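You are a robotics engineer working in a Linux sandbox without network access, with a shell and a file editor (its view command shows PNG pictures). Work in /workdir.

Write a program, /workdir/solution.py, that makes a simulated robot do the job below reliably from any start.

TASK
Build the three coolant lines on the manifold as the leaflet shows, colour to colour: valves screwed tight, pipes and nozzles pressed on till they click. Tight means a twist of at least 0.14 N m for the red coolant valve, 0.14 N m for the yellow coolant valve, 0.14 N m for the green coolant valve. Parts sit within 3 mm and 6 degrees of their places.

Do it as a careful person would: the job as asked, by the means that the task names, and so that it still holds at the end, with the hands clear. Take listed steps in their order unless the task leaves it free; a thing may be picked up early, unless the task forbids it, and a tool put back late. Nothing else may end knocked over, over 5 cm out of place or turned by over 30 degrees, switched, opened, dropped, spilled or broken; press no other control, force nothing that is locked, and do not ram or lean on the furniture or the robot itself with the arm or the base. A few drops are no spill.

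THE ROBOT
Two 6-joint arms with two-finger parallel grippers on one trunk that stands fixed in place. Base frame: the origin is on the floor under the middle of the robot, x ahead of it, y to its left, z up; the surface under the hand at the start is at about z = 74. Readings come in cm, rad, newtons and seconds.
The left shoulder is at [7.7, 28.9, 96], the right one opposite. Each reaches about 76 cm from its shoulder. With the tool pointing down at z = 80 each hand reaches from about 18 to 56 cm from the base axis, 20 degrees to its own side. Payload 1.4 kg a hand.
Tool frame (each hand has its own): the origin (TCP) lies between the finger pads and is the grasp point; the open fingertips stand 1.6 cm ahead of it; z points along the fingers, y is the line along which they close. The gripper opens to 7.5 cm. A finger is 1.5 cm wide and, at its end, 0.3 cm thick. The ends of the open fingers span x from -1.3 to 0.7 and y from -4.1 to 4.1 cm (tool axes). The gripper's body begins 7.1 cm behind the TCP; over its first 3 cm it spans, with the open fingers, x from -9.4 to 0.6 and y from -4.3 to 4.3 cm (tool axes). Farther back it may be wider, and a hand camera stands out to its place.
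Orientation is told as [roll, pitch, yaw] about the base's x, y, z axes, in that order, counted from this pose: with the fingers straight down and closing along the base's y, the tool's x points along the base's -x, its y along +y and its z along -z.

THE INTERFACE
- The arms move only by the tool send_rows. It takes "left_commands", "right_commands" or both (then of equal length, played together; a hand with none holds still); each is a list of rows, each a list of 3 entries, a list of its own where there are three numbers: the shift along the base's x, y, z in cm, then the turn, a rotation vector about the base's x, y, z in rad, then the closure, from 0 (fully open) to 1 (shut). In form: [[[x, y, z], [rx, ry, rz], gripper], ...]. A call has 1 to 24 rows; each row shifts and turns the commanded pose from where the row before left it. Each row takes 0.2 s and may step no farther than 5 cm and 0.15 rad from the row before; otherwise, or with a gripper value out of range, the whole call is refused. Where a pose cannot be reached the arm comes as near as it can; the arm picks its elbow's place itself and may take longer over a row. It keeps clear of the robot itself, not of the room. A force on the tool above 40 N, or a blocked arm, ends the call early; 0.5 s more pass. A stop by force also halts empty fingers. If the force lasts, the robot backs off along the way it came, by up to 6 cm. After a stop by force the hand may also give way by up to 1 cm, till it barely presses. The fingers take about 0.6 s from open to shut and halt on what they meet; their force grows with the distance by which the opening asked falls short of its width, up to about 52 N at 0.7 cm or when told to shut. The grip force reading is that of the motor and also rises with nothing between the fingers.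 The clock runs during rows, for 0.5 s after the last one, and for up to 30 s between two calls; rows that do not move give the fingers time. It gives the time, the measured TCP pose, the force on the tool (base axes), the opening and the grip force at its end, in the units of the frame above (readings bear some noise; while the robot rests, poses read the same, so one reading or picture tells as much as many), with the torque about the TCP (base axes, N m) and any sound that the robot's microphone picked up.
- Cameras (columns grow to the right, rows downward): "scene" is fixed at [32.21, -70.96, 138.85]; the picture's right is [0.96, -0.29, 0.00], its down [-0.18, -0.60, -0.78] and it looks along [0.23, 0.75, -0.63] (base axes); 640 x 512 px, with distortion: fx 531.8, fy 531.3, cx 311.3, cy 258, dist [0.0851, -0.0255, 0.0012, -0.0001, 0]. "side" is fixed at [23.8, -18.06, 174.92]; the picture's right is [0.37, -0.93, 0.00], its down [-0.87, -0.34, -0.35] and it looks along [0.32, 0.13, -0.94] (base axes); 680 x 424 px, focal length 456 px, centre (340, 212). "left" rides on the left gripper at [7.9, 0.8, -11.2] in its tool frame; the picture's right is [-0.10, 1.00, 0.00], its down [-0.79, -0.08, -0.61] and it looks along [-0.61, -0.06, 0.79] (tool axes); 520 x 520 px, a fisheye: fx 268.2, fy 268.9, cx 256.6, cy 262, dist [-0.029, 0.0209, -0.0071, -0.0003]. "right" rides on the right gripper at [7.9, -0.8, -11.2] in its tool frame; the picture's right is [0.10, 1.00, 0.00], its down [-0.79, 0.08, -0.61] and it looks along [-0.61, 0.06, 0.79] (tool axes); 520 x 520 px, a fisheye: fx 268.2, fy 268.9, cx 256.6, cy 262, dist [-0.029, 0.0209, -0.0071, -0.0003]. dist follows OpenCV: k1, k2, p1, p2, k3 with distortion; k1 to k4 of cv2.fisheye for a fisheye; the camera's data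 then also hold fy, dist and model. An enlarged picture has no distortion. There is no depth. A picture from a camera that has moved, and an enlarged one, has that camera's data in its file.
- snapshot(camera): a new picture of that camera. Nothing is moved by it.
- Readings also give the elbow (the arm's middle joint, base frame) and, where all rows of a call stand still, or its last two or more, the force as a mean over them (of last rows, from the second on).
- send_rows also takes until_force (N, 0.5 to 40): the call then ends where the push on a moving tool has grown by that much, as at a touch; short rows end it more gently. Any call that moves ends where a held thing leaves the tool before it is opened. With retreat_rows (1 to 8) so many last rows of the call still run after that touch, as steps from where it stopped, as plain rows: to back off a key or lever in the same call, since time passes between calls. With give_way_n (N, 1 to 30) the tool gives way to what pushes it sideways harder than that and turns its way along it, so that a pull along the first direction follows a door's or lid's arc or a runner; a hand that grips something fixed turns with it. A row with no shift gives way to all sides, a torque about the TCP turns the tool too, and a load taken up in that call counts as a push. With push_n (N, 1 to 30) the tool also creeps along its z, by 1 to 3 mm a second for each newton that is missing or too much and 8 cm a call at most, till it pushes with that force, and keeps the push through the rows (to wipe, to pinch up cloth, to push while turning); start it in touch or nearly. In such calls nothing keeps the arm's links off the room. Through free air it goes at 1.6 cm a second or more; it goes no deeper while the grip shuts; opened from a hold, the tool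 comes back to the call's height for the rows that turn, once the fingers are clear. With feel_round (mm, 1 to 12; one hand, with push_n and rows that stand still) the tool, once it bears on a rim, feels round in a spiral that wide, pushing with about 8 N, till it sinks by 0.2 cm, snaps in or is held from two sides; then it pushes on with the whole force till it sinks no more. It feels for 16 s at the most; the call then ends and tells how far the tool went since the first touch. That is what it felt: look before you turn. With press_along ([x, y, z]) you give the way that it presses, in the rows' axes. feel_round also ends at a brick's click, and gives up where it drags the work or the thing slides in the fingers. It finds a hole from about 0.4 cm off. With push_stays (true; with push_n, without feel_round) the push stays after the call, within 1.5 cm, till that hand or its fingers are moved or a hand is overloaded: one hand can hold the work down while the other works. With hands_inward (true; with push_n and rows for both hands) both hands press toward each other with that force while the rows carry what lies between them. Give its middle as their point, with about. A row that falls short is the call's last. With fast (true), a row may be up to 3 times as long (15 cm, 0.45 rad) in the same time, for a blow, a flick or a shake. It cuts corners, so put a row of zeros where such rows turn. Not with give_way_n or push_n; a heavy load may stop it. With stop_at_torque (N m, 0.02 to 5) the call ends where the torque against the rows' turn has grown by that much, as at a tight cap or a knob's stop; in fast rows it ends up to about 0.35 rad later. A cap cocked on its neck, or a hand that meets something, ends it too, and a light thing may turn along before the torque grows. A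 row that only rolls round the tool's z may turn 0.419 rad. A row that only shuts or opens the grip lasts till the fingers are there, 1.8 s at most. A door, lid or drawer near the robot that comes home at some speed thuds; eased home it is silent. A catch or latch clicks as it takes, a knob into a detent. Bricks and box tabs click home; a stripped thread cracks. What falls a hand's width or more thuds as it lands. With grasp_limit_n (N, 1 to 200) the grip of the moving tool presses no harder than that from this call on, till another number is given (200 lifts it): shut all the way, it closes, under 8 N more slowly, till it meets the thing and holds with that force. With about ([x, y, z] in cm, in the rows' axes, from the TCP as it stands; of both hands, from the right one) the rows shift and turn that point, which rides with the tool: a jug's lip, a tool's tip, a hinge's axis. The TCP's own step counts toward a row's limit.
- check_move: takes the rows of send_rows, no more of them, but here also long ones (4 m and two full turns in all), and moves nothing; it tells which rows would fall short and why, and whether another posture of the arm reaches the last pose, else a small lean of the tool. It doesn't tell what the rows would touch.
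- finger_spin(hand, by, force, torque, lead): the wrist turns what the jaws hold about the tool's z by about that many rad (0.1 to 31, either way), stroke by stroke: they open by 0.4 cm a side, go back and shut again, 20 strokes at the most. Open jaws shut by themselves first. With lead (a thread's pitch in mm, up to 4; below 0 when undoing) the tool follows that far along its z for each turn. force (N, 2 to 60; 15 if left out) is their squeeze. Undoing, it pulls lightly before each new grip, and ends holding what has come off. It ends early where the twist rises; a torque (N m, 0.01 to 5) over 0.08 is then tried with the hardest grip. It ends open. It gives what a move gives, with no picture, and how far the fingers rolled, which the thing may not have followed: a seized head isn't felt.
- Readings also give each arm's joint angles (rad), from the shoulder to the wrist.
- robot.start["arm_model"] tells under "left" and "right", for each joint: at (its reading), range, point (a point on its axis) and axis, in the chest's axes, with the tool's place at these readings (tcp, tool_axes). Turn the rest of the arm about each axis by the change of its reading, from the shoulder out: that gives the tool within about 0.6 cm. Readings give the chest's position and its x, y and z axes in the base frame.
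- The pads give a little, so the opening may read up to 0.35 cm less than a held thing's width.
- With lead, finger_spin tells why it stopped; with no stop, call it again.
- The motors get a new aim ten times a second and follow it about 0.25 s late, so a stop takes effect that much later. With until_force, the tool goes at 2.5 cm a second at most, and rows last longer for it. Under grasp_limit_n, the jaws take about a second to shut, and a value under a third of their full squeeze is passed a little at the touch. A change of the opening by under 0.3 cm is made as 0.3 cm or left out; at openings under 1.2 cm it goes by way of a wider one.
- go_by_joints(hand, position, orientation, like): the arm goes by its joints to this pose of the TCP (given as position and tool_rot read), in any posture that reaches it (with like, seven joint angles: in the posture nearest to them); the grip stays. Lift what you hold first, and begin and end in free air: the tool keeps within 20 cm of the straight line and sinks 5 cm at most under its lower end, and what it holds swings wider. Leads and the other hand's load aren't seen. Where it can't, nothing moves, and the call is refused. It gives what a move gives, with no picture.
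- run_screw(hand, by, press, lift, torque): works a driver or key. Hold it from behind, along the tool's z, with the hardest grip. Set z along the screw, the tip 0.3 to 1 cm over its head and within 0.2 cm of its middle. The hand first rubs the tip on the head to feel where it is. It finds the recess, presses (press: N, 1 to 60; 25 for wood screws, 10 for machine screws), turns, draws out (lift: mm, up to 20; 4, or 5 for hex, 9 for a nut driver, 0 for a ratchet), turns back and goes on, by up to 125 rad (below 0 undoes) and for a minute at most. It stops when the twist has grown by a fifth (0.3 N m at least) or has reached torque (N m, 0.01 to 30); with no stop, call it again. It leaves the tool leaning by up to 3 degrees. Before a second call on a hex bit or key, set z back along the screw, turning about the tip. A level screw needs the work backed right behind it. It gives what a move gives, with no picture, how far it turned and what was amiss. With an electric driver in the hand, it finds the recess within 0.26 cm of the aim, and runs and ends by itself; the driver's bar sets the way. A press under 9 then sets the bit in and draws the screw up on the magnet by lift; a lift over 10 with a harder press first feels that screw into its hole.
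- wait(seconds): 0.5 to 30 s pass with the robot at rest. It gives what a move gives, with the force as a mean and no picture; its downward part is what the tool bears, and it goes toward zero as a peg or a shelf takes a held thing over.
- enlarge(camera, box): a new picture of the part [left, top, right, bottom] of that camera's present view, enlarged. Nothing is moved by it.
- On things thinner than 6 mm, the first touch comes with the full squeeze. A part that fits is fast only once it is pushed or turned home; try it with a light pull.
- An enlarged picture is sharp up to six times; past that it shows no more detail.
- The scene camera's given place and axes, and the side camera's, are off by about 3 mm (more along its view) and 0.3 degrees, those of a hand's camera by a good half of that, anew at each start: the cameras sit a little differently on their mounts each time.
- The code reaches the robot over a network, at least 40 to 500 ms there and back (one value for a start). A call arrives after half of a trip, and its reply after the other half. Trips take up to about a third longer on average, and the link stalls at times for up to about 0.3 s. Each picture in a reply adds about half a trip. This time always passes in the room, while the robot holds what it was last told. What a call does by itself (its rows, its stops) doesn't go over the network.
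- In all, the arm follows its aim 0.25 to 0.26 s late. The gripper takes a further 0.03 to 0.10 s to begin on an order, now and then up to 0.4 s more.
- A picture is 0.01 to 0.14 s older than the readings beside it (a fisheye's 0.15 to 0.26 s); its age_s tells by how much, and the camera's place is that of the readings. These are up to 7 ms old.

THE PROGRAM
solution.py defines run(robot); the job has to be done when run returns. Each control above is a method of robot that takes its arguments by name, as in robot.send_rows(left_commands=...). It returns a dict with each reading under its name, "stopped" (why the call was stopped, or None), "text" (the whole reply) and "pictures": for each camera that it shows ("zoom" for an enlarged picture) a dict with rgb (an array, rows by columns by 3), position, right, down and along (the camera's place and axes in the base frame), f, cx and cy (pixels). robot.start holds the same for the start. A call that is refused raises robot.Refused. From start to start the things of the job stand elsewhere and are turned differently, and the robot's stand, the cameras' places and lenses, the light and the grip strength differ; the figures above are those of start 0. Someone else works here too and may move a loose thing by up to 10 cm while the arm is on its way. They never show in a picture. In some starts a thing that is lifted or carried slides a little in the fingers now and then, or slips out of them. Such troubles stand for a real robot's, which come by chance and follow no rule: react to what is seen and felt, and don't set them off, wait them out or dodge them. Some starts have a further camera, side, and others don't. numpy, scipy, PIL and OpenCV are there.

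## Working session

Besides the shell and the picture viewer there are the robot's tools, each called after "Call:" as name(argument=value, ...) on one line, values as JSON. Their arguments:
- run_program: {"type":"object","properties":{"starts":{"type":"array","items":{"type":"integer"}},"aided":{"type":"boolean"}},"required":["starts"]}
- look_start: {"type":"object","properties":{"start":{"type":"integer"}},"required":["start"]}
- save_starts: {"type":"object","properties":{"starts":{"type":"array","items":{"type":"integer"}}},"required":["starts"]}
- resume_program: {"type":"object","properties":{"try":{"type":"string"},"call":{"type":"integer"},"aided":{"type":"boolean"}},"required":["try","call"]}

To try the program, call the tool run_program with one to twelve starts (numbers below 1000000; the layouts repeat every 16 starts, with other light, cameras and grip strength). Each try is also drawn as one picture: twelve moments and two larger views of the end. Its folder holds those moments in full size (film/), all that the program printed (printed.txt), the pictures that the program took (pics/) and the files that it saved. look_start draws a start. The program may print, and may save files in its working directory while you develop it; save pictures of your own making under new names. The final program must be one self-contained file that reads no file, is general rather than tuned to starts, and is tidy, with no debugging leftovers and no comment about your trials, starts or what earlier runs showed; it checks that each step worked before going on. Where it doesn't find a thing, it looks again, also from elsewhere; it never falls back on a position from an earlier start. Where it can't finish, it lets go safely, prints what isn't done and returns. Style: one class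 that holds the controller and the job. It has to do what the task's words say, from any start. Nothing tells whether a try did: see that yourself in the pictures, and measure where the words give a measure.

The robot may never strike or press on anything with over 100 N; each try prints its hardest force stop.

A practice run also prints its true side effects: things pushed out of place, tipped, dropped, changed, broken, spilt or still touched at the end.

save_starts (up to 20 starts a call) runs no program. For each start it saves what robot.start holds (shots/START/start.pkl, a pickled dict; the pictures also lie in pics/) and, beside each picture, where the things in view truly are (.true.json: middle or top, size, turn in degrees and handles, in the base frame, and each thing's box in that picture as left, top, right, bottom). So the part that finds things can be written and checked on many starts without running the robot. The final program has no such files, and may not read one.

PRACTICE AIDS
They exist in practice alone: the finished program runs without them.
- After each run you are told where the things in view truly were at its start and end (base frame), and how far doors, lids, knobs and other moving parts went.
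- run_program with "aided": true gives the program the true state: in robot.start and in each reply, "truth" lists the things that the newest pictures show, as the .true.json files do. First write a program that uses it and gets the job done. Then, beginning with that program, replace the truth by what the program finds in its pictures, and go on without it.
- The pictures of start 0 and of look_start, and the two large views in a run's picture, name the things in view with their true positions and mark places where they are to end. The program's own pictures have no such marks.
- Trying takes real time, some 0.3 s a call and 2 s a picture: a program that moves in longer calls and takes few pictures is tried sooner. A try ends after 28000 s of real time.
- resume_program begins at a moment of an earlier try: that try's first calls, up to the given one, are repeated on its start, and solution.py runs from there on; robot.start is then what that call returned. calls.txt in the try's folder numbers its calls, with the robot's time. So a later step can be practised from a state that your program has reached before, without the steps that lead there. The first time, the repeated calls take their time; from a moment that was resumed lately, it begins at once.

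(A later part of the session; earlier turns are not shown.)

```bash
cd /workdir; cat dev/src/g_job.py
```

```text
    # ------------------------------------------------------------ planning

    def part(self, colour, kind):
        return next(part for part in self.parts if (part.colour, part.kind) == (colour, kind))

    def support(self, part):
        """The part that this one is pressed on; None for a valve."""
        return self.part(part.colour, KINDS[KINDS.index(part.kind) - 1]) if part.kind != 'valve' else None

    def due(self, part):
        """Whether what the part goes on is ready for it."""
        return not part.mounted and (part.kind == 'valve' or self.support(part).mounted)

    def seat(self, part):
        """Where the part's foot belongs."""
        below = self.support(part)
        if below is None:
            return PORTS[part.colour] - THREAD_LENGTH * Z
        if not below.mounted:
            return self.seat(below) + (below.shape.length - SOCKET_DEPTH) * Z
        return carry(below.frame, (below.shape.length - SOCKET_DEPTH) * Z)

    @contextmanager
    def foreseeing(self, part):
        """Counts the parts that come before this one as standing in their places already."""
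        turn_of = list(SHAPES).index((part.colour, part.kind))
        self.foreseen = [placed(other, pose(place=self.seat(other)))
                         for other in self.parts[:turn_of] if not other.mounted]
        try:
            yield
        finally:
            self.foreseen = []

    def posture_costs(self, arm, hands, openings, *skipped):
        """For each pose of the hand, a cost that grows as joints near their limits, the arm nears
        things or the leaflet blocks its camera; infinite where it can't be."""
        costs = np.full(len(hands), np.inf)
        near = leeway(solve_joints(arm.root, hands)) > -0.15
        if near.any():
            joints = joints_for(arm, hands[near])
            free = leeway(joints)
            balls = self.arm_balls(arm, joints, np.broadcast_to(openings, len(hands))[near], hands[near])
            gaps = self.room(arm, balls, *skipped)
            costs[near] = np.where((free > 0.03) & (gaps > 0.15),
                                   5 * np.maximum(0.3 - free, 0) + 6 * np.maximum(0.55 - gaps, 0)
                                   + 0.5 * np.maximum(1.2 - gaps, 0), np.inf)
            sightlines = carry(hands[near], np.linspace(arm.mount[:3, 3], 3 * Z, 8))
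            costs[near] += 3 * (leaflet_distance(self.leaflet, sightlines).min(1) < 0)
        return costs

    def mounting_poses(self, arm, part, grip, width):
        """The part's seated poses, turned clockwise all round, and their costs with this grip. A
        pose costs more where there is no room to either side of it, or for the command to push."""
        seats = pose(spin(Z, np.arange(0, -360, -10) * DEG), self.seat(part))
        hands = seats @ grip
        joints = solve_joints(arm.root, hands)
        costs = np.maximum(*(self.posture_costs(arm, shifted(hands, rise * Z), width + 1.5, part) for rise in (0, 3.5)))
        costs += 0.25 * sum(np.minimum(np.roll(costs, steps), 2) for steps in (1, -1, -2))
        if part.kind != 'valve':
            pushing = joints + lead_for(chain(arm.root, joints), -PUSHES[1] * Z, seats[:, :3, 3])
            balls = carry_balls(chain(arm.base, pushing).tool, hand_balls(width))
            gaps = np.min([gap_to_box(balls, *box) for box in ROBOT_BOXES], 0)
            costs += np.clip(1.5 - gaps, 0, 3) + np.clip(-8 * leeway(pushing), 0, 2)
        return seats, costs + 0.8 * np.abs(joints[:, 5])

    def mounting_costs(self, part):
        """For each arm, the stations and slants of the grips that it can mount the part with, and
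        what they cost more than the best. An arm that has just failed at it costs more."""
        costs = {name: {} for name in self.arms}
        stations, slants = map(enumerate, MOUNTING_GRIPS[part.kind])
        for (name, arm), (i, station), (j, slant) in product(self.arms.items(), stations, slants):
            cost = self.mounting_poses(arm, part, grip_across(station, slant * DEG, 0.5, 0.0), 2.8)[1].min()
            if cost < np.inf:
                costs[name][station, slant] = cost + 0.25 * (i + j) + (name == part.tried_by)
        least = min((cost for each in costs.values() for cost in each.values()), default=0)
        return {name: {key: cost - least for key, cost in each.items()} for name, each in costs.items()}

    def plan_pick(self, arm, part, grips, near=None):
        """The best way for the arm to take the part with one of these grips, if there is any; given
        a pose of the hand, grips near it are preferred."""
        hands, plans = part.frame @ grips.poses, []
        ways = -hands[:, :3, 2] if part.frame[2, 2] > 0.8 else np.tile(Z, (len(hands), 1))
        detours = 0 if near is None else length((hands - near).reshape(-1, 16) * np.tile([1, 1, 1, 0.2], 4))
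        for spare, extra in ((1.8, 0), (0.9, 0.8)):
            openings = np.minimum(grips.widths + spare, FULL_OPENING)
            costs = grips.costs + extra + detours + self.posture_costs(arm, hands, openings)
            plans += [Record(arm=arm, hand=hands[i], way=ways[i], opening=openings[i], width=grips.widths[i],
                             doubt=grips.doubts[i], cost=costs[i]) for i in np.argsort(costs)[:40] if costs[i] < np.inf]
        for plan in sorted(plans, key=lambda plan: plan.cost):
            approach = shifted(plan.hand, np.outer((1, 2, 3.5, 5.5), plan.way))
            if (self.posture_costs(arm, approach, plan.opening).max() < np.inf
                    and self.posture_costs(arm, plan.hand[None], plan.width, part)[0] < np.inf):
                return plan
        return None

    def best_pick(self, part, grips_for, arms):
        """The best plan of any of these arms. It keeps the function that gives an arm's grips."""
        plans = [self.plan_pick(arm, part, grips_for(arm)) for arm in arms]
        plan = min(filter(None, plans), key=lambda plan: plan.cost, default=None)
        if plan:
            plan.grips_for = grips_for
        return plan

    def plan_mounting_pick(self, part):
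        with self.foreseeing(part):
            costs = self.mounting_costs(part)
            return self.best_pick(part, lambda arm: mounting_grips(part, costs[arm.name]),
                                  [arm for name, arm in self.arms.items() if costs[name]])

    def plan_moving_pick(self, part):
        return self.best_pick(part, lambda arm: moving_grips(part), self.arms.values())

    def drawing_ways(self, arm, part, stroke):
        """Level directions, and what the part gains in room and nearness if drawn this far in each."""
        ways = circle(1, 0, 24)
        shifts = ways[:, None] * np.linspace(0, stroke, stroke + 1)[:, None]
        trails = carry_balls(shifted(part.frame, shifts), part_balls(part))
        gaps = self.room(arm, trails, part, floor=False)
        far = np.maximum(length(trails[..., :2].mean(2) - arm.root[:2, 3]), 58)
        return ways, np.where(gaps.min(1) > np.minimum(gaps[:, 0], 0.3) - 0.15,
                              gaps[:, -1] - gaps[:, 0] + 2 * (far[:, 0] - far[:, -1]), 0)

    def plan_drag(self, part):
        return self.best_pick(part, lambda arm: dragging_grips(part, arm, self.random),
                              [arm for arm in self.arms.values() if self.drawing_ways(arm, part, 4)[1].max() > 1])

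    def plan_shift(self, part, plan):
        """The most useful shift over the table that the hand can make with the pinched part."""
        shifts, merits = [np.zeros(3)], [-np.inf]
        for stroke in (2, 4, 6, 9):
            for way, gain in zip(*self.drawing_ways(plan.arm, part, stroke)):
                if gain > 0:
                    path = np.vstack([np.linspace(way, stroke * way, stroke) + 0.3 * Z, stroke * way + 5 * Z])
                    costs = self.posture_costs(plan.arm, shifted(plan.hand, path), plan.opening, part)
                    shifts.append(stroke * way)
                    merits.append(gain - costs[-2] - 0.3 * costs.max())
        return shifts[np.argmax(merits)]

    def plan_rake(self, arm, part):
        """The best way to draw the part with the shut fingers to more room or within reach. Fingers
        that only lie on it stop before their tips pass its top, where they would shoot it away."""
        (ways, gains), centre = self.drawing_ways(arm, part, 4), middle(part)
        picks = self.random.choice(np.argsort(-gains)[:7], 30000)
        lean, aside, roll, behind, beside = self.random.uniform(
            [0, -0.9, -2, 0.5, -3], [1.3, 0.9, 2, 2 + part.shape.length / 2, 3], (len(picks), 5)).T
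        tips = centre - ways[picks] * behind[:, None] + np.cross(Z, ways[picks]) * beside[:, None]
        rotations = leaning(arm, part, aside, lean, roll)
        hands = pose(rotations, tips + 3 * Z - rotations @ FINGERTIP)
        reachable = leeway(solve_joints(arm.root, shifted(hands, -3 * Z))) > 0
        kept = np.flatnonzero(reachable & (gains[picks] > 0.5))[:2000]
        if not len(kept):
            return None
        hands, ways, gains = hands[kept], ways[picks[kept]], gains[picks[kept]]
        for _ in range(6):
            balls = carry_balls(hands, hand_balls(0))
            hands[:, 2, 3] -= np.minimum(gap_to_part(balls, part), np.min(balls[..., 2] - balls[..., 3], 1) - 0.3)
        balls = carry_balls(shifted(hands, 1.5 * ways), hand_balls(0))
        depths = balls[..., 3] - part_distance(part, balls[..., :3].reshape(-1, 3)).reshape(len(balls), -1)
        bites, touch = depths.max(1), balls[np.arange(len(balls)), depths.argmax(1), :3]
        overhangs = carry(hands, FINGERTIP) - centre
        strokes = np.clip(-1.6 * np.sum(overhangs * ways, 1) + 5 * (overhangs[:, 2] < 0.4), 0.5, 5)
        costs = (self.posture_costs(arm, hands, 0, part) - 6 * np.minimum(bites, 0.8) - 0.6 * gains - 1.5 * strokes
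                 + 1.2 * np.abs(np.cross(touch - centre, ways)[:, 2]))
        for i in np.argsort(costs)[:60]:
            path = shifted(hands[i], np.array([2 * ways[i], 4 * ways[i], 2 * Z, 5 * Z]))
            if costs[i] < np.inf and bites[i] > 0.15 and self.posture_costs(arm, path, 0, part).max() < np.inf:
                return Record(arm=arm, hand=hands[i], way=ways[i], stroke=strokes[i], cost=costs[i])
        return None

    def free_places(self, arm, part):
        """Poses in which the part could lie on free table, and what each costs the arm that takes
        it from there to mount it."""
        radius = max(3.5, part.shape.length / 2)
        spots = np.array(list(product(range(-30, 19, 3), range(-45, 46, 3), [radius])))
        spots = spots[np.abs(length(spots[:, :2] - arm.root[:2, 3]) - 40) < 12]
        gaps = self.room(arm, np.c_[spots, spots[:, 2]][:, None], floor=False)
        spots, gaps = spots[gaps > 1.2], gaps[gaps > 1.2]
        headings = lying(part, np.arange(0, 360, 15) * DEG)
        places = centred(part, headings, spots[:, None] * [1, 1, 0] + part.shape.height * Z).reshape(-1, 4, 4)
        costs = np.full(len(places), 12.0)
        for name, each in self.mounting_costs(part).items():
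            for (station, slant), cost in each.items():
                joints = solve_joints(self.arms[name].root, places @ grip_across(station, slant * DEG, 0.5, 0.0))
                costs = np.minimum(costs, cost + 12 * np.maximum(0.45 - leeway(joints), 0) + 0.4 * np.abs(joints[:, 5]))
        return places, costs + np.repeat(1.5 * (3 - gaps), len(headings))

    def plan_put_down(self, arm, height):
        """Poses of the hand that lay the held part this high over the table, best first."""
        part, grip = arm.held, inverse(arm.grip)
        places, costs = self.free_places(arm, part)
        vertices, hands, totals = np.vstack([solid for _, solid in part.shape.solids]), [], []
        for tilt in np.arange(-45, 46, 15) * DEG:
            rolled = places @ pose(spin(Z, tilt - np.arctan2(grip[1, 2], grip[0, 2])))
            lever = rolled[0, 2, 1] * (part.kind == 'valve')
            hands.append(shifted(rolled, (height - carry(rolled[0], vertices)[:, 2].min()) * Z) @ grip)
            totals.append(costs + abs(tilt) + 2 * abs(lever) + 3 * (lever < -0.45))
        hands, totals = np.concatenate(hands), np.concatenate(totals)
        totals += 12 * np.maximum(0.35 - leeway(solve_joints(arm.root, hands)), 0)
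        best = np.argsort(totals)[:600]
        totals = totals[best] + np.maximum(*(self.posture_costs(arm, shifted(hands[best], rise * Z), arm.opening + 1.5)
                                             for rise in (0.25, 5)))
        return hands[best[np.argsort(totals)[:np.sum(totals < np.inf)]]]

    # ------------------------------------------------------------ picking and putting down

    def go_to(self, arm, hand):
        ensure(self.travel(arm, joints_for(arm, hand)), 'the arm found no free way')

    def check_place(self, arm, part):
        """Finds the part anew from close by. Gives how far it lies from where it was expected."""
        point, others, radius = middle(part), self.known_parts(part), part.shape.length / 2 + 3.5
        expected, fixed = part.frame, self.close_views(self.fixed_cameras, point, radius)
        self.measure(arm, [self.picture(arm.name)] + fixed, [part],
                     [freedom([part], spread_of([0.3, 0.3, 0.15], 4 * DEG), point)], 1.0)
        views = self.close_views([arm.name], point, radius) + fixed
        for view in views:
            self.weigh_for(view, part.colour, others)
        trial = max((fitted(views, part, frame, others) for frame in (expected, part.frame)),
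                    key=lambda trial: trial.score)
        part.frame, part.score = None, 0.55
        if trial.score < 0.68 and trial.share < 0.7:
            self.recognise(views, point, [part])
            self.search_upright([arm.name] + self.fixed_cameras, [(part, expected[:3, 3])] * int(expected[2, 2] > 0.9))
        if trial.score > part.score - 0.05 or part.frame is None and trial.share > 0.6:
            part.frame, part.score = trial.frame, trial.score
        ensure(part.frame is not None, 'it is no longer where it was seen')
        return middle(part) - point

    def grasp(self, part, plan, force):
        """Shuts the fingers on the part. The plan is made anew after each look; gives the last."""
        arm, grips_for = plan.arm, plan.grips_for
        self.take_turn(arm)
        self.set_jaws(arm, plan.opening)
        self.go_to(arm, shifted(plan.hand, 5.5 * plan.way))
        for height in (5.5, 3.0):
            self.glide(arm, shifted(plan.hand, height * plan.way), free=True)
            ensure(length(self.check_place(arm, part)) < 3, 'it has been moved')
            plan = self.plan_pick(arm, part, grips_for(arm), plan.hand)
            ensure(plan, 'it can not be gripped as it lies')
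            twist = twist_between(arm.hand, shifted(plan.hand, height * plan.way))
            if length(twist[3:]) > 0.3 or length(twist[:3]) > 2:
                self.go_to(arm, shifted(plan.hand, 5.5 * plan.way))
        self.set_jaws(arm, plan.opening)
< truncated lines 245-269 >
...] + self.close_views([arm.name] + self.fixed_cameras, point, 7)
            if sought:
                frames, doubt = arm.hand @ SLIDES @ arm.grip, 1
                scores = -0.03 * length((SLIDES - np.eye(4)).reshape(-1, 16))
                for view in views[:1] + [view for view in views if view.camera != arm.name]:
                    view = shrunk(view, min(1, 10 / pixels_per_cm(view, point)))
                    self.weigh_for(view, part.colour, self.known_parts(part))
                    scores += [likeness(view, placed(part, frame))[0] for frame in frames]
                part.frame = frames[scores.argmax()]
            axes = block_diag(arm.hand[:3, :3], arm.hand[:3, :3])
            spread = axes @ spread_of(doubt * np.array([0.35, 0.2, 0.35]), doubt * np.array([4, 8, 4]) * DEG) @ axes.T
            freedoms = [freedom([part], spread, arm.hand[:3, 3])]
            if support is not None:
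                freedoms.append(freedom([support], spread_of(0.02, 0.3 * DEG), support.frame[:3, 3]))
            self.measure(arm, views, [part] + [support] * bool(support), freedoms, 0.3 + 0.4 * doubt)
            results.append((part.share, arm.grip))
            if part.share > 0.48:
                break
        share, arm.grip = max(results, key=lambda result: result[0])
        part.frame = arm.hand @ arm.grip
        ensure(share > 0.28, 'it has shifted in the fingers')

    def let_go(self, arm, way):
        """Opens the fingers and draws the hand back this way."""
        part, arm.held, part.holder = arm.held, None, None
        self.set_jaws(arm, arm.opening + 1.6)
        self.glide(arm, shifted(arm.hand, way), 1.0)

    def put_down(self, arm):
        """Lays the held part where it can best be taken for mounting."""
        for height in (0.1, 1.2, 3):
            hands, costs = self.plan_put_down(arm, height)[:160:20], []
            for hand in hands:
                plan = self.plan_mounting_pick(placed(arm.held, shifted(hand, (0.1 - height) * Z) @ arm.grip))
                costs.append(plan.cost if plan else 9)
                if costs[-1] < 2:
                    break
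            for hand in hands[np.argsort(costs, kind='stable')]:
                if self.travel(arm, joints_for(arm, shifted(hand, 4 * Z))):
                    part = arm.held
                    self.glide(arm, shifted(hand, 0.7 * Z), 0.7, free=True)
                    self.glide(arm, hand, 0.7)
                    self.let_go(arm, 5 * Z)
                    part.frame = shifted(part.frame, (0.1 - height) * Z)
                    return
        ensure(False, 'no place was found to lay it')

    def drag(self, part, plan):
        """Pinches the part and draws it over the table."""
        plan = self.grasp(part, plan, LIGHT_GRIP)
        arm, shift = plan.arm, self.plan_shift(part, plan)
        self.glide(arm, shifted(plan.hand, shift + 0.3 * Z), 0.4)
        self.glide(arm, shifted(plan.hand, shift))
        self.set_jaws(arm, plan.opening)
        self.glide(arm, shifted(plan.hand, shift + 5 * Z), 1.0)
        part.frame = shifted(part.frame, shift)
        self.check_place(arm, part)

    def rake(self, part):
        """Draws the part a few cm over the table with the shut fingertips."""
        plan = min(filter(None, (self.plan_rake(arm, part) for arm in self.arms.values())),
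                   key=lambda plan: plan.cost, default=None)
        ensure(plan, 'no hand can get at it')
        arm = plan.arm
        self.take_turn(arm)
        self.set_jaws(arm, 0)
        self.go_to(arm, shifted(plan.hand, 5 * Z))
        self.glide(arm, shifted(plan.hand, 3 * Z), free=True)
        shift = self.check_place(arm, part)
        if length(shift) < 1:
            start = shifted(plan.hand, shift)
            self.settle(arm, shifted(start, 1.2 * Z), 0.2)
            self.glide(arm, start, 0.4)
            self.follow(arm, shifted(start, np.outer(np.r_[0, 0, 0:plan.stroke:0.3], plan.way)), force=-1.5 * Z)
            self.glide(arm, shifted(start, plan.stroke * plan.way + 5 * Z), 1.0)
            part.frame = shifted(part.frame, 0.6 * plan.stroke * plan.way)
            self.check_place(arm, part)

    # ------------------------------------------------------------ mounting

    def best_seats(self, arm):
        """The held part's best seated pose, and those that it can be turned on through from there."""
        seats, costs = self.mounting_poses(arm, arm.held, inverse(arm.grip), arm.opening)
        ensure(costs.min() < np.inf, 'it can not be mounted with this grip')
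        order = np.roll(np.arange(len(seats)), -costs.argmin())
        return seats[order[:np.argmax(costs[order] > costs.min() + 1.5)]]

    def check_grip(self, arm, seat, doubt):
        """Measures the grip anew and makes sure that the part can still be seated with it."""
        self.measure_grip(arm, doubt, self.support(arm.held))
        joints = joints_for(arm, seat @ inverse(arm.grip))
        ensure(leeway(joints) > 0 and self.room(arm, self.arm_balls(arm, joints), self.support(arm.held)) > -0.15
               and arm.grip[0, 3] / -arm.grip[0, 2] > 0.3, 'it has shifted in the fingers')

    def insert(self, arm, seat, mouth, rest):
        """Lowers the held part toward its seated pose, past the mouth (of the port or over the
        ball) at this height above it and down to where it comes to rest."""
        part = arm.held
        self.go_to(arm, shifted(seat, (mouth + 2.5) * Z) @ inverse(arm.grip))
        self.check_grip(arm, seat, 0.8)
        for _ in range(6):
            self.settle(arm, shifted(seat, (mouth + 1.0) * Z) @ inverse(arm.grip), 0.25)
            self.check_grip(arm, seat, 0.4)
            for _ in range(4):
                self.glide(arm, shifted(seat, (mouth + 0.5) * Z) @ inverse(arm.grip))
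                if length((part.frame - seat)[:2, 3]) < 0.1:
                    break
            self.glide(arm, shifted(seat, rest * Z) @ inverse(arm.grip), 0.3)
            self.glide(arm, shifted(seat, (rest - 0.2) * Z) @ inverse(arm.grip), 0.3)
            if (part.frame - seat)[2, 3] < mouth - 0.25:
                return
        ensure(False, 'it does not go into its place')

    def push(self, arm, force):
        """Pushes the held part down with this force for a moment."""
        lead = lead_for(chain(arm.root, arm.joints), -force * Z, arm.held.frame[:3, 3])
        self.send(arm, arm.aim + np.outer([0.3, 0.55, 0.8, 1, 1, 1, 0.5, 0, 0], lead))

    def press_on(self, arm):
        """Presses the held pipe or nozzle on its ball till it clicks."""
        part, seat, self.clicked = arm.held, self.best_seats(arm)[0], False
        self.insert(arm, seat, SOCKET_DEPTH, 0.25)
        for force in PUSHES:
            if not self.clicked:
                self.push(arm, force)
            self.glide(arm, seat @ inverse(arm.grip))
            if self.clicked:
                part.frame, part.mounted = seat, True
                return self.let_go(arm, -5 * arm.hand[:3, 2])
            self.measure_grip(arm, 0.6, self.support(part))
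        ensure(False, 'it did not click')

    def start_thread(self, arm):
        """Sets the held valve into its port and gives it a first turn."""
        valve, seats = arm.held, self.best_seats(arm)
        self.insert(arm, seats[0], THREAD_LENGTH, THREAD_LEFT)
        self.follow(arm, shifted(seats, THREAD_LEFT * Z) @ inverse(arm.grip), force=-5 * Z)
        self.glide(arm, shifted(seats[-1], THREAD_LEFT * Z) @ inverse(arm.grip))
        valve.frame = shifted(seats[-1], THREAD_LEFT * Z)
        self.let_go(arm, 5 * Z)
        valve.in_port = True

    def look_at_valve(self, arm, valve):
        """Measures how deep the valve is in its port and where its lever points."""
        views = self.close_views([arm.name] + self.fixed_cameras, middle(valve), 7)
        find_lever(views, valve)
        spread = spread_of([1e-3, 1e-3, 0.15], [1e-4, 1e-4, 5 * DEG])
        self.measure(arm, views, [valve], [freedom([valve], spread, valve.frame[:3, 3])], 0.4)

    def plan_sweep(self, arm, valve):
        """Poses of the hand round the valve's body, along the longest clockwise turn that it can make."""
        seats, sweeps = pose(spin(Z, np.arange(0, -360, -5) * DEG), self.seat(valve)), []
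        for lean in (30, 20, 40, 10, 50, 0):
            hands = seats @ grip_across(3.6, lean * DEG, 0.3, 0.0)
            sweeps.append(hands[longest_run(self.posture_costs(arm, hands, SWEEP_OPENING, valve) < 0.8)])
        return max(sweeps, key=len)

    def tighten(self, valve):
        """Screws the valve in, stroke by stroke, till it withstands the full twist."""
        ways = [(self.plan_sweep(arm, valve), arm) for arm in self.arms.values()]
        sweep, arm = max(ways, key=lambda way: len(way[0]))
        ensure(len(sweep) > 20, 'no hand has room to turn it')
        self.take_turn(arm)
        self.set_jaws(arm, SWEEP_OPENING)
        self.go_to(arm, shifted(sweep[0], 5 * Z))
        self.look_at_valve(arm, valve)
        if valve.share < 0.4:
            valve.frame, valve.in_port = None, False
        ensure(valve.in_port, 'it does not stand in its port')
        proofs = 0
        for _ in range(24):
            hands = shifted(sweep, valve.frame[:3, 3] - self.seat(valve))
            proofs = proofs + 1 if self.stroke(arm, valve, hands) else 0
            now = np.argmax(hands[:, :3, 1] @ arm.hand[:3, 1])
            self.follow(arm, hands[np.linspace(now, 0, now // 2 + 2).astype(int)], free=True)
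            self.look_at_valve(arm, valve)
            if proofs and valve.frame[2, 3] - self.seat(valve)[2] < 0.12 * proofs:
                valve.mounted = True
                return self.glide(arm, shifted(arm.hand, 5 * Z))
            ensure(proofs < 2, 'it is stuck above its seat')
        ensure(False, 'it does not get tight')

    def stroke(self, arm, valve, hands):
        """Grips the valve clear of its lever, turns it through the rest of these poses of the hand
        and lets go. Tells whether it is tight."""
        lever_sides = np.abs(hands[:-5, :3, 1] @ valve.frame[:3, 1])
        first = np.argmax(lever_sides <= max(np.sin(25 * DEG), lever_sides.min()))
        self.follow(arm, hands[np.linspace(0, first, first // 2 + 2).astype(int)])
        self.settle(arm, hands[first], 0.2)
        self.set_jaws(arm, 0)
        ensure(1.2 < arm.opening < 3.6, 'the fingers missed it')
        held = inverse(arm.hand) @ valve.frame
        stopped = not self.follow(arm, hands[first + 1:], stop_at_torque=TWIST)
        valve.frame = valve.frame @ pose(spin(Z, twist_between(valve.frame, arm.hand @ held)[5]))
        tight = stopped and self.withstands_twist(arm, valve)
        self.set_jaws(arm, SWEEP_OPENING)
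        return tight

    def withstands_twist(self, arm, valve):
        """Twists the gripped valve on a little at a time. Tells whether it took the full twist."""
        start, axis, twist = arm.hand, valve.frame[:3, 3], 0
        for angle in np.arange(3, 16, 3) * DEG:
            self.follow(arm, [moved(start, np.r_[0, 0, 0, -angle * Z], axis)])
            self.send(arm, [arm.aim] * 3)
            twist = arm.load[5] + np.cross(arm.hand[:3, 3] - axis, arm.load[:3])[2] / 100
            if twist > TWIST:
                break
        self.send(arm, [arm.motors])
        return twist > TWIST

    # ------------------------------------------------------------ the whole job

    def remoteness(self, part):
        if part.frame is None:
            return np.inf
        return min(length(middle(part) - arm.root[:3, 3]) for arm in self.arms.values())

    def relocate(self, part):
        """Lays the part in a handier place; where it can't be gripped, a neighbour is cleared away
        or it is dragged or raked free. After misses, the ways are taken in turn."""
        part.moves += 1
        plan = self.plan_moving_pick(part)
        if plan and plan.cost < (9, 4, np.inf)[part.misses % 3]:
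            return self.put_down(self.pick(part, plan))
        for other in self.known_parts(part):
            if not (other.mounted or other.in_port) and gap_to_part(part_balls_at(part), other) < 2:
                plan = self.plan_moving_pick(other)
                if plan:
                    return self.put_down(self.pick(other, plan))
        plan = part.moves % 3 and self.plan_drag(part)
        return self.drag(part, plan) if plan else self.rake(part)

    def handy_pick(self, part):
        """Finds the part and moves it till it can be taken for mounting. Gives the plan for that."""
        for _ in range(7):
            self.search_table()
            ensure(part.frame is not None or self.survey([part]), 'it was not found')
            plan = None if part.in_port else self.plan_mounting_pick(part)
            if part.in_port or plan and plan.cost < 2.6 + part.moves - part.misses % 2:
                part.handy = True
                return plan
            self.relocate(part)
        ensure(False, 'it could not be laid handily')

    def mount(self, part):
        plan = None if part.in_port else self.handy_pick(part)
        if plan:
            arm = self.pick(part, plan)
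            part.tried_by = arm.name
            (self.start_thread if part.kind == 'valve' else self.press_on)(arm)
        if part.in_port:
            self.tighten(part)

    def clear_hands(self):
        """Lays down what a hand still holds, lets go of what is fast and parks both arms."""
        for arm in self.arms.values():
            for _ in range(3):
                with suppress(RuntimeError):
                    if arm.held:
                        self.glide(arm, shifted(arm.hand, 3 * Z))
                        self.put_down(arm)
            if arm.closure == 1 and arm.opening > 0.5 and not arm.held:
                self.set_jaws(arm, SWEEP_OPENING)
        for arm in self.arms.values():
            for _ in range(2):
                if not self.park(arm):
                    self.glide(arm, shifted(arm.hand, 5 * Z))

    def attempt(self, step, part):
        """Takes a step with the part. After trouble, it tells of it and clears the hands."""
        try:
            step(part)
        except Exception as trouble:
            print(f'The {part.colour} {part.kind}: {trouble}.')
            part.misses += 1
            self.clear_hands()

    def build(self):
        try:
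            self.prepare()
            for part in sorted(self.parts, key=self.remoteness) * 3:
                if not part.handy:
                    self.attempt(self.handy_pick, part)
            for kind in KINDS:
                for part in self.parts * 6:
                    if part.kind == kind and self.due(part):
                        self.attempt(self.mount, part)
            self.clear_hands()
        except Exception as trouble:
            print(f'Stopped: {trouble}.')
        for part in self.parts:
            if not part.mounted:
                print(f'Not done: the {part.colour} {part.kind} is not mounted.')
```

```bash
cd /workdir; sed -n 240,275p dev/src/g_job.py; cat dev/src/e_grips.py
```

```text
            ensure(plan, 'it can not be gripped as it lies')
            twist = twist_between(arm.hand, shifted(plan.hand, height * plan.way))
            if length(twist[3:]) > 0.3 or length(twist[:3]) > 2:
                self.go_to(arm, shifted(plan.hand, 5.5 * plan.way))
        self.set_jaws(arm, plan.opening)
        self.settle(arm, shifted(plan.hand, 2.6 * plan.way), 0.15)
        for height in (0.5, 0, 0):
            self.glide(arm, shifted(plan.hand, height * plan.way), 0.7)
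        self.set_jaws(arm, 0, force)
        if not 0.4 < arm.opening < plan.width + plan.doubt + 1.1:
            self.set_jaws(arm, plan.opening)
            self.glide(arm, shifted(arm.hand, 5.5 * plan.way))
            ensure(False, 'the fingers missed it')
        return plan

    def pick(self, part, plan):
        """Takes the part and lifts it. Gives the arm."""
        arm, plan = plan.arm, self.grasp(part, plan, FULL_GRIP)
        arm.held, part.holder, arm.grip = part, arm.name, inverse(plan.hand) @ part.frame
        self.glide(arm, shifted(arm.hand, 4 * Z), 1.0)
        self.measure_grip(arm, 1.0)
        return arm

    def measure_grip(self, arm, doubt, support=None):
        """Measures how the part lies in the fingers, with this much (cm) doubt; if it isn't found
        so, it is sought as far as it may have slid."""
        part, results = arm.held, []
        point = middle(part) if part.kind != 'pipe' else carry(part.frame, 3 * Z)
        for sought in (False, True):
            views = [self.picture(arm.name)] + self.close_views([arm.name] + self.fixed_cameras, point, 7)
            if sought:
                frames, doubt = arm.hand @ SLIDES @ arm.grip, 1
                scores = -0.03 * length((SLIDES - np.eye(4)).reshape(-1, 16))
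                for view in views[:1] + [view for view in views if view.camera != arm.name]:
                    view = shrunk(view, min(1, 10 / pixels_per_cm(view, point)))
                    self.weigh_for(view, part.colour, self.known_parts(part))


# ---------------------------------------------------------------- grips
# A grip is the tool's pose in the part's frame. Across the part it has a station (the height on
# the part), a slant (from the foot's direction to the fingers') and a depth (of the part's axis
# ahead of the TCP).

MOUNTING_GRIPS = {
    'valve': ((3.1, 3.5), (60, 52, 68, 75, 45)),
    'pipe': ((4.85, 2.85, 6.85), (70, 62, 78, 55, 86)),
    'nozzle': ((0.9,), (80, 72, 88, 64, 96)),
}
SLIDES = np.array([pose(spin(Y, angle * DEG), [x, 0, z]) for angle, x, z in
                   product(range(-45, 46, 15), np.arange(-1.5, 1.6, 0.5), np.arange(-1, 1.6, 0.5))])


def grip_across(station, slant, depth, roll):
    rotation = spin(Z, roll) @ spin(Y, np.pi - slant)
    return pose(rotation, np.multiply.outer(station, Z) - rotation[..., 2] * np.asarray(depth)[..., None])


def leaning(arm, part, aside, lean, roll):
    """Attitudes of a hand that leans toward the part from the arm's shoulder, or from beside it."""
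    bearing = np.arctan2(*(middle(part) - arm.root[:3, 3])[1::-1])
    return spin(Z, bearing + aside) @ spin(Y, np.pi - lean) @ spin(Z, roll)


def rolls_for(part, tilts):
    """Directions round the part to come from, with a cost: from above if it lies, any if it stands."""
    down = -part.frame[2, :3]
    if abs(down[2]) > 0.8:
        rolls = np.arange(0, 360, 15) * DEG
        costs = np.zeros(len(rolls))
    else:
        tilts = np.array(tilts) * DEG
        rolls, costs = np.arctan2(down[1], down[0]) + tilts, 3 * np.abs(tilts)
    if part.kind == 'valve':
        costs = costs + 3 * np.minimum(np.abs(np.sin(rolls)), 0.2 + 0.5 * np.abs(np.cos(rolls)))
    return list(zip(rolls, costs))


def width_in(part, grips, margin):
    """The part's reach to either side of the jaws' middle, where fingers that are larger by the
    margin pass it."""
    x, y, z, radius = np.moveaxis(carry_balls(inverse(grips), part_balls(part)), -1, 0)
    reach = margin + 0.5 * radius
    passed = (x < 0.75 + reach) & (x > np.minimum(z, 1.6) * 0.9 - 1.5 - reach) & (z < 1.6 + reach)
    return np.array([np.max((y + radius) * passed, -1), np.max((radius - y) * passed, -1)])


def centred_grips(part, grips, costs):
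    """These grips, each centred on the part's width. They cost more where that width is in doubt."""
    least, (ahead, behind), most = (width_in(part, grips, margin) for margin in (-0.25, 0, 0.25))
    doubts = (most - least).sum(0)
    return Record(poses=shifted(grips, grips[:, :3, 1] * (ahead - behind)[:, None] / 2), widths=ahead + behind,
                  doubts=doubts, costs=costs + doubts)


def grips_from(part, choices):
    """Grips for rows of (station, slant, depth, roll, cost)."""
    station, slant, depth, roll, costs = np.transpose(choices)
    return centred_grips(part, grip_across(station, slant, depth, roll), costs)


def mounting_grips(part, mount_costs):
    """Grips that the part can be mounted with, given the cost of that by station and slant."""
    return grips_from(part, [(station, slant * DEG, depth, roll, cost + extra + 0.8 * depth)
                             for (station, slant), cost in mount_costs.items()
                             for roll, extra in rolls_for(part, (0, -12, 12, -24, 24))
                             for depth in (0.2, 0.45, 0.7, 0.95)])


def moving_grips(part):
    """Any grips that the part can be moved with: across it or, if it is short, end to end."""
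    top, half = part.shape.length, part.shape.length / 2
    stations = {'valve': (0.55, 1.5, 3.0, 3.6, top - 0.65), 'nozzle': (0.4, 0.8, half + 0.5, top - 0.5),
                'pipe': (0.7, 2.85, 4.85, top - 1.85, top - 0.65)}[part.kind]
    grips = grips_from(part, [(station, slant * DEG, depth, roll, extra + depth + abs(slant - 90) / 60
                               + 0.2 * abs(station - half))
                              for station in stations for slant in range(30, 151, 10) for depth in (0.3, 0.7, 1.05)
                              for roll, extra in rolls_for(part, (0, -12, 12, -24, 24, -36, 36))])
    both = [grips, Record(**{**vars(grips), 'poses': grips.poses @ pose(spin(Z, np.pi))})]
    if top < 6:
        rotations = np.array([spin(Z, roll) @ spin(Y, np.pi / 2) @ spin(Z, side * np.pi / 2)
                              for roll, _ in rolls_for(part, range(-60, 61, 10)) for side in (-1, 1)])
        both += [Record(poses=pose(rotations, half * Z - depth * rotations[..., 2]),
                        widths=np.full(len(rotations), top), doubts=np.zeros(len(rotations)),
                        costs=np.full(len(rotations), 2.5 + depth))
                 for depth in (0.3, 0.7, 1.05)]
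    return Record(**{key: np.concatenate([vars(each)[key] for each in both]) for key in vars(grips)})


def dragging_grips(part, arm, random):
    """Pinches at any angle to the part, with the jaws about level: good enough to drag it by."""
    aside, lean, roll, station, depth, rise = random.uniform(
        [-0.9, 0, -0.4, 0.7, 0.4, -0.1], [0.9, 1.05, 0.4, part.shape.length - 0.7, 1.15, 0.35], (40000, 6)).T
    rotations = leaning(arm, part, aside, lean, roll / np.maximum(lean, 0.25))
    points = carry(part.frame, np.outer(station, Z)) + np.outer(rise, Z)
    hands = pose(rotations, points - depth[:, None] * rotations[..., 2])
    skews = np.abs(rotations[..., 1] @ part.frame[:3, 2])
    costs = depth + 3 * rise + 2 * np.abs(roll) + 2 * skews + 0.4 * np.abs(station - part.shape.length / 2)
    kept = np.flatnonzero(leeway(solve_joints(arm.root, hands)) > 0)[:8000]
    return centred_grips(part, inverse(part.frame) @ hands[kept], costs[kept])
```

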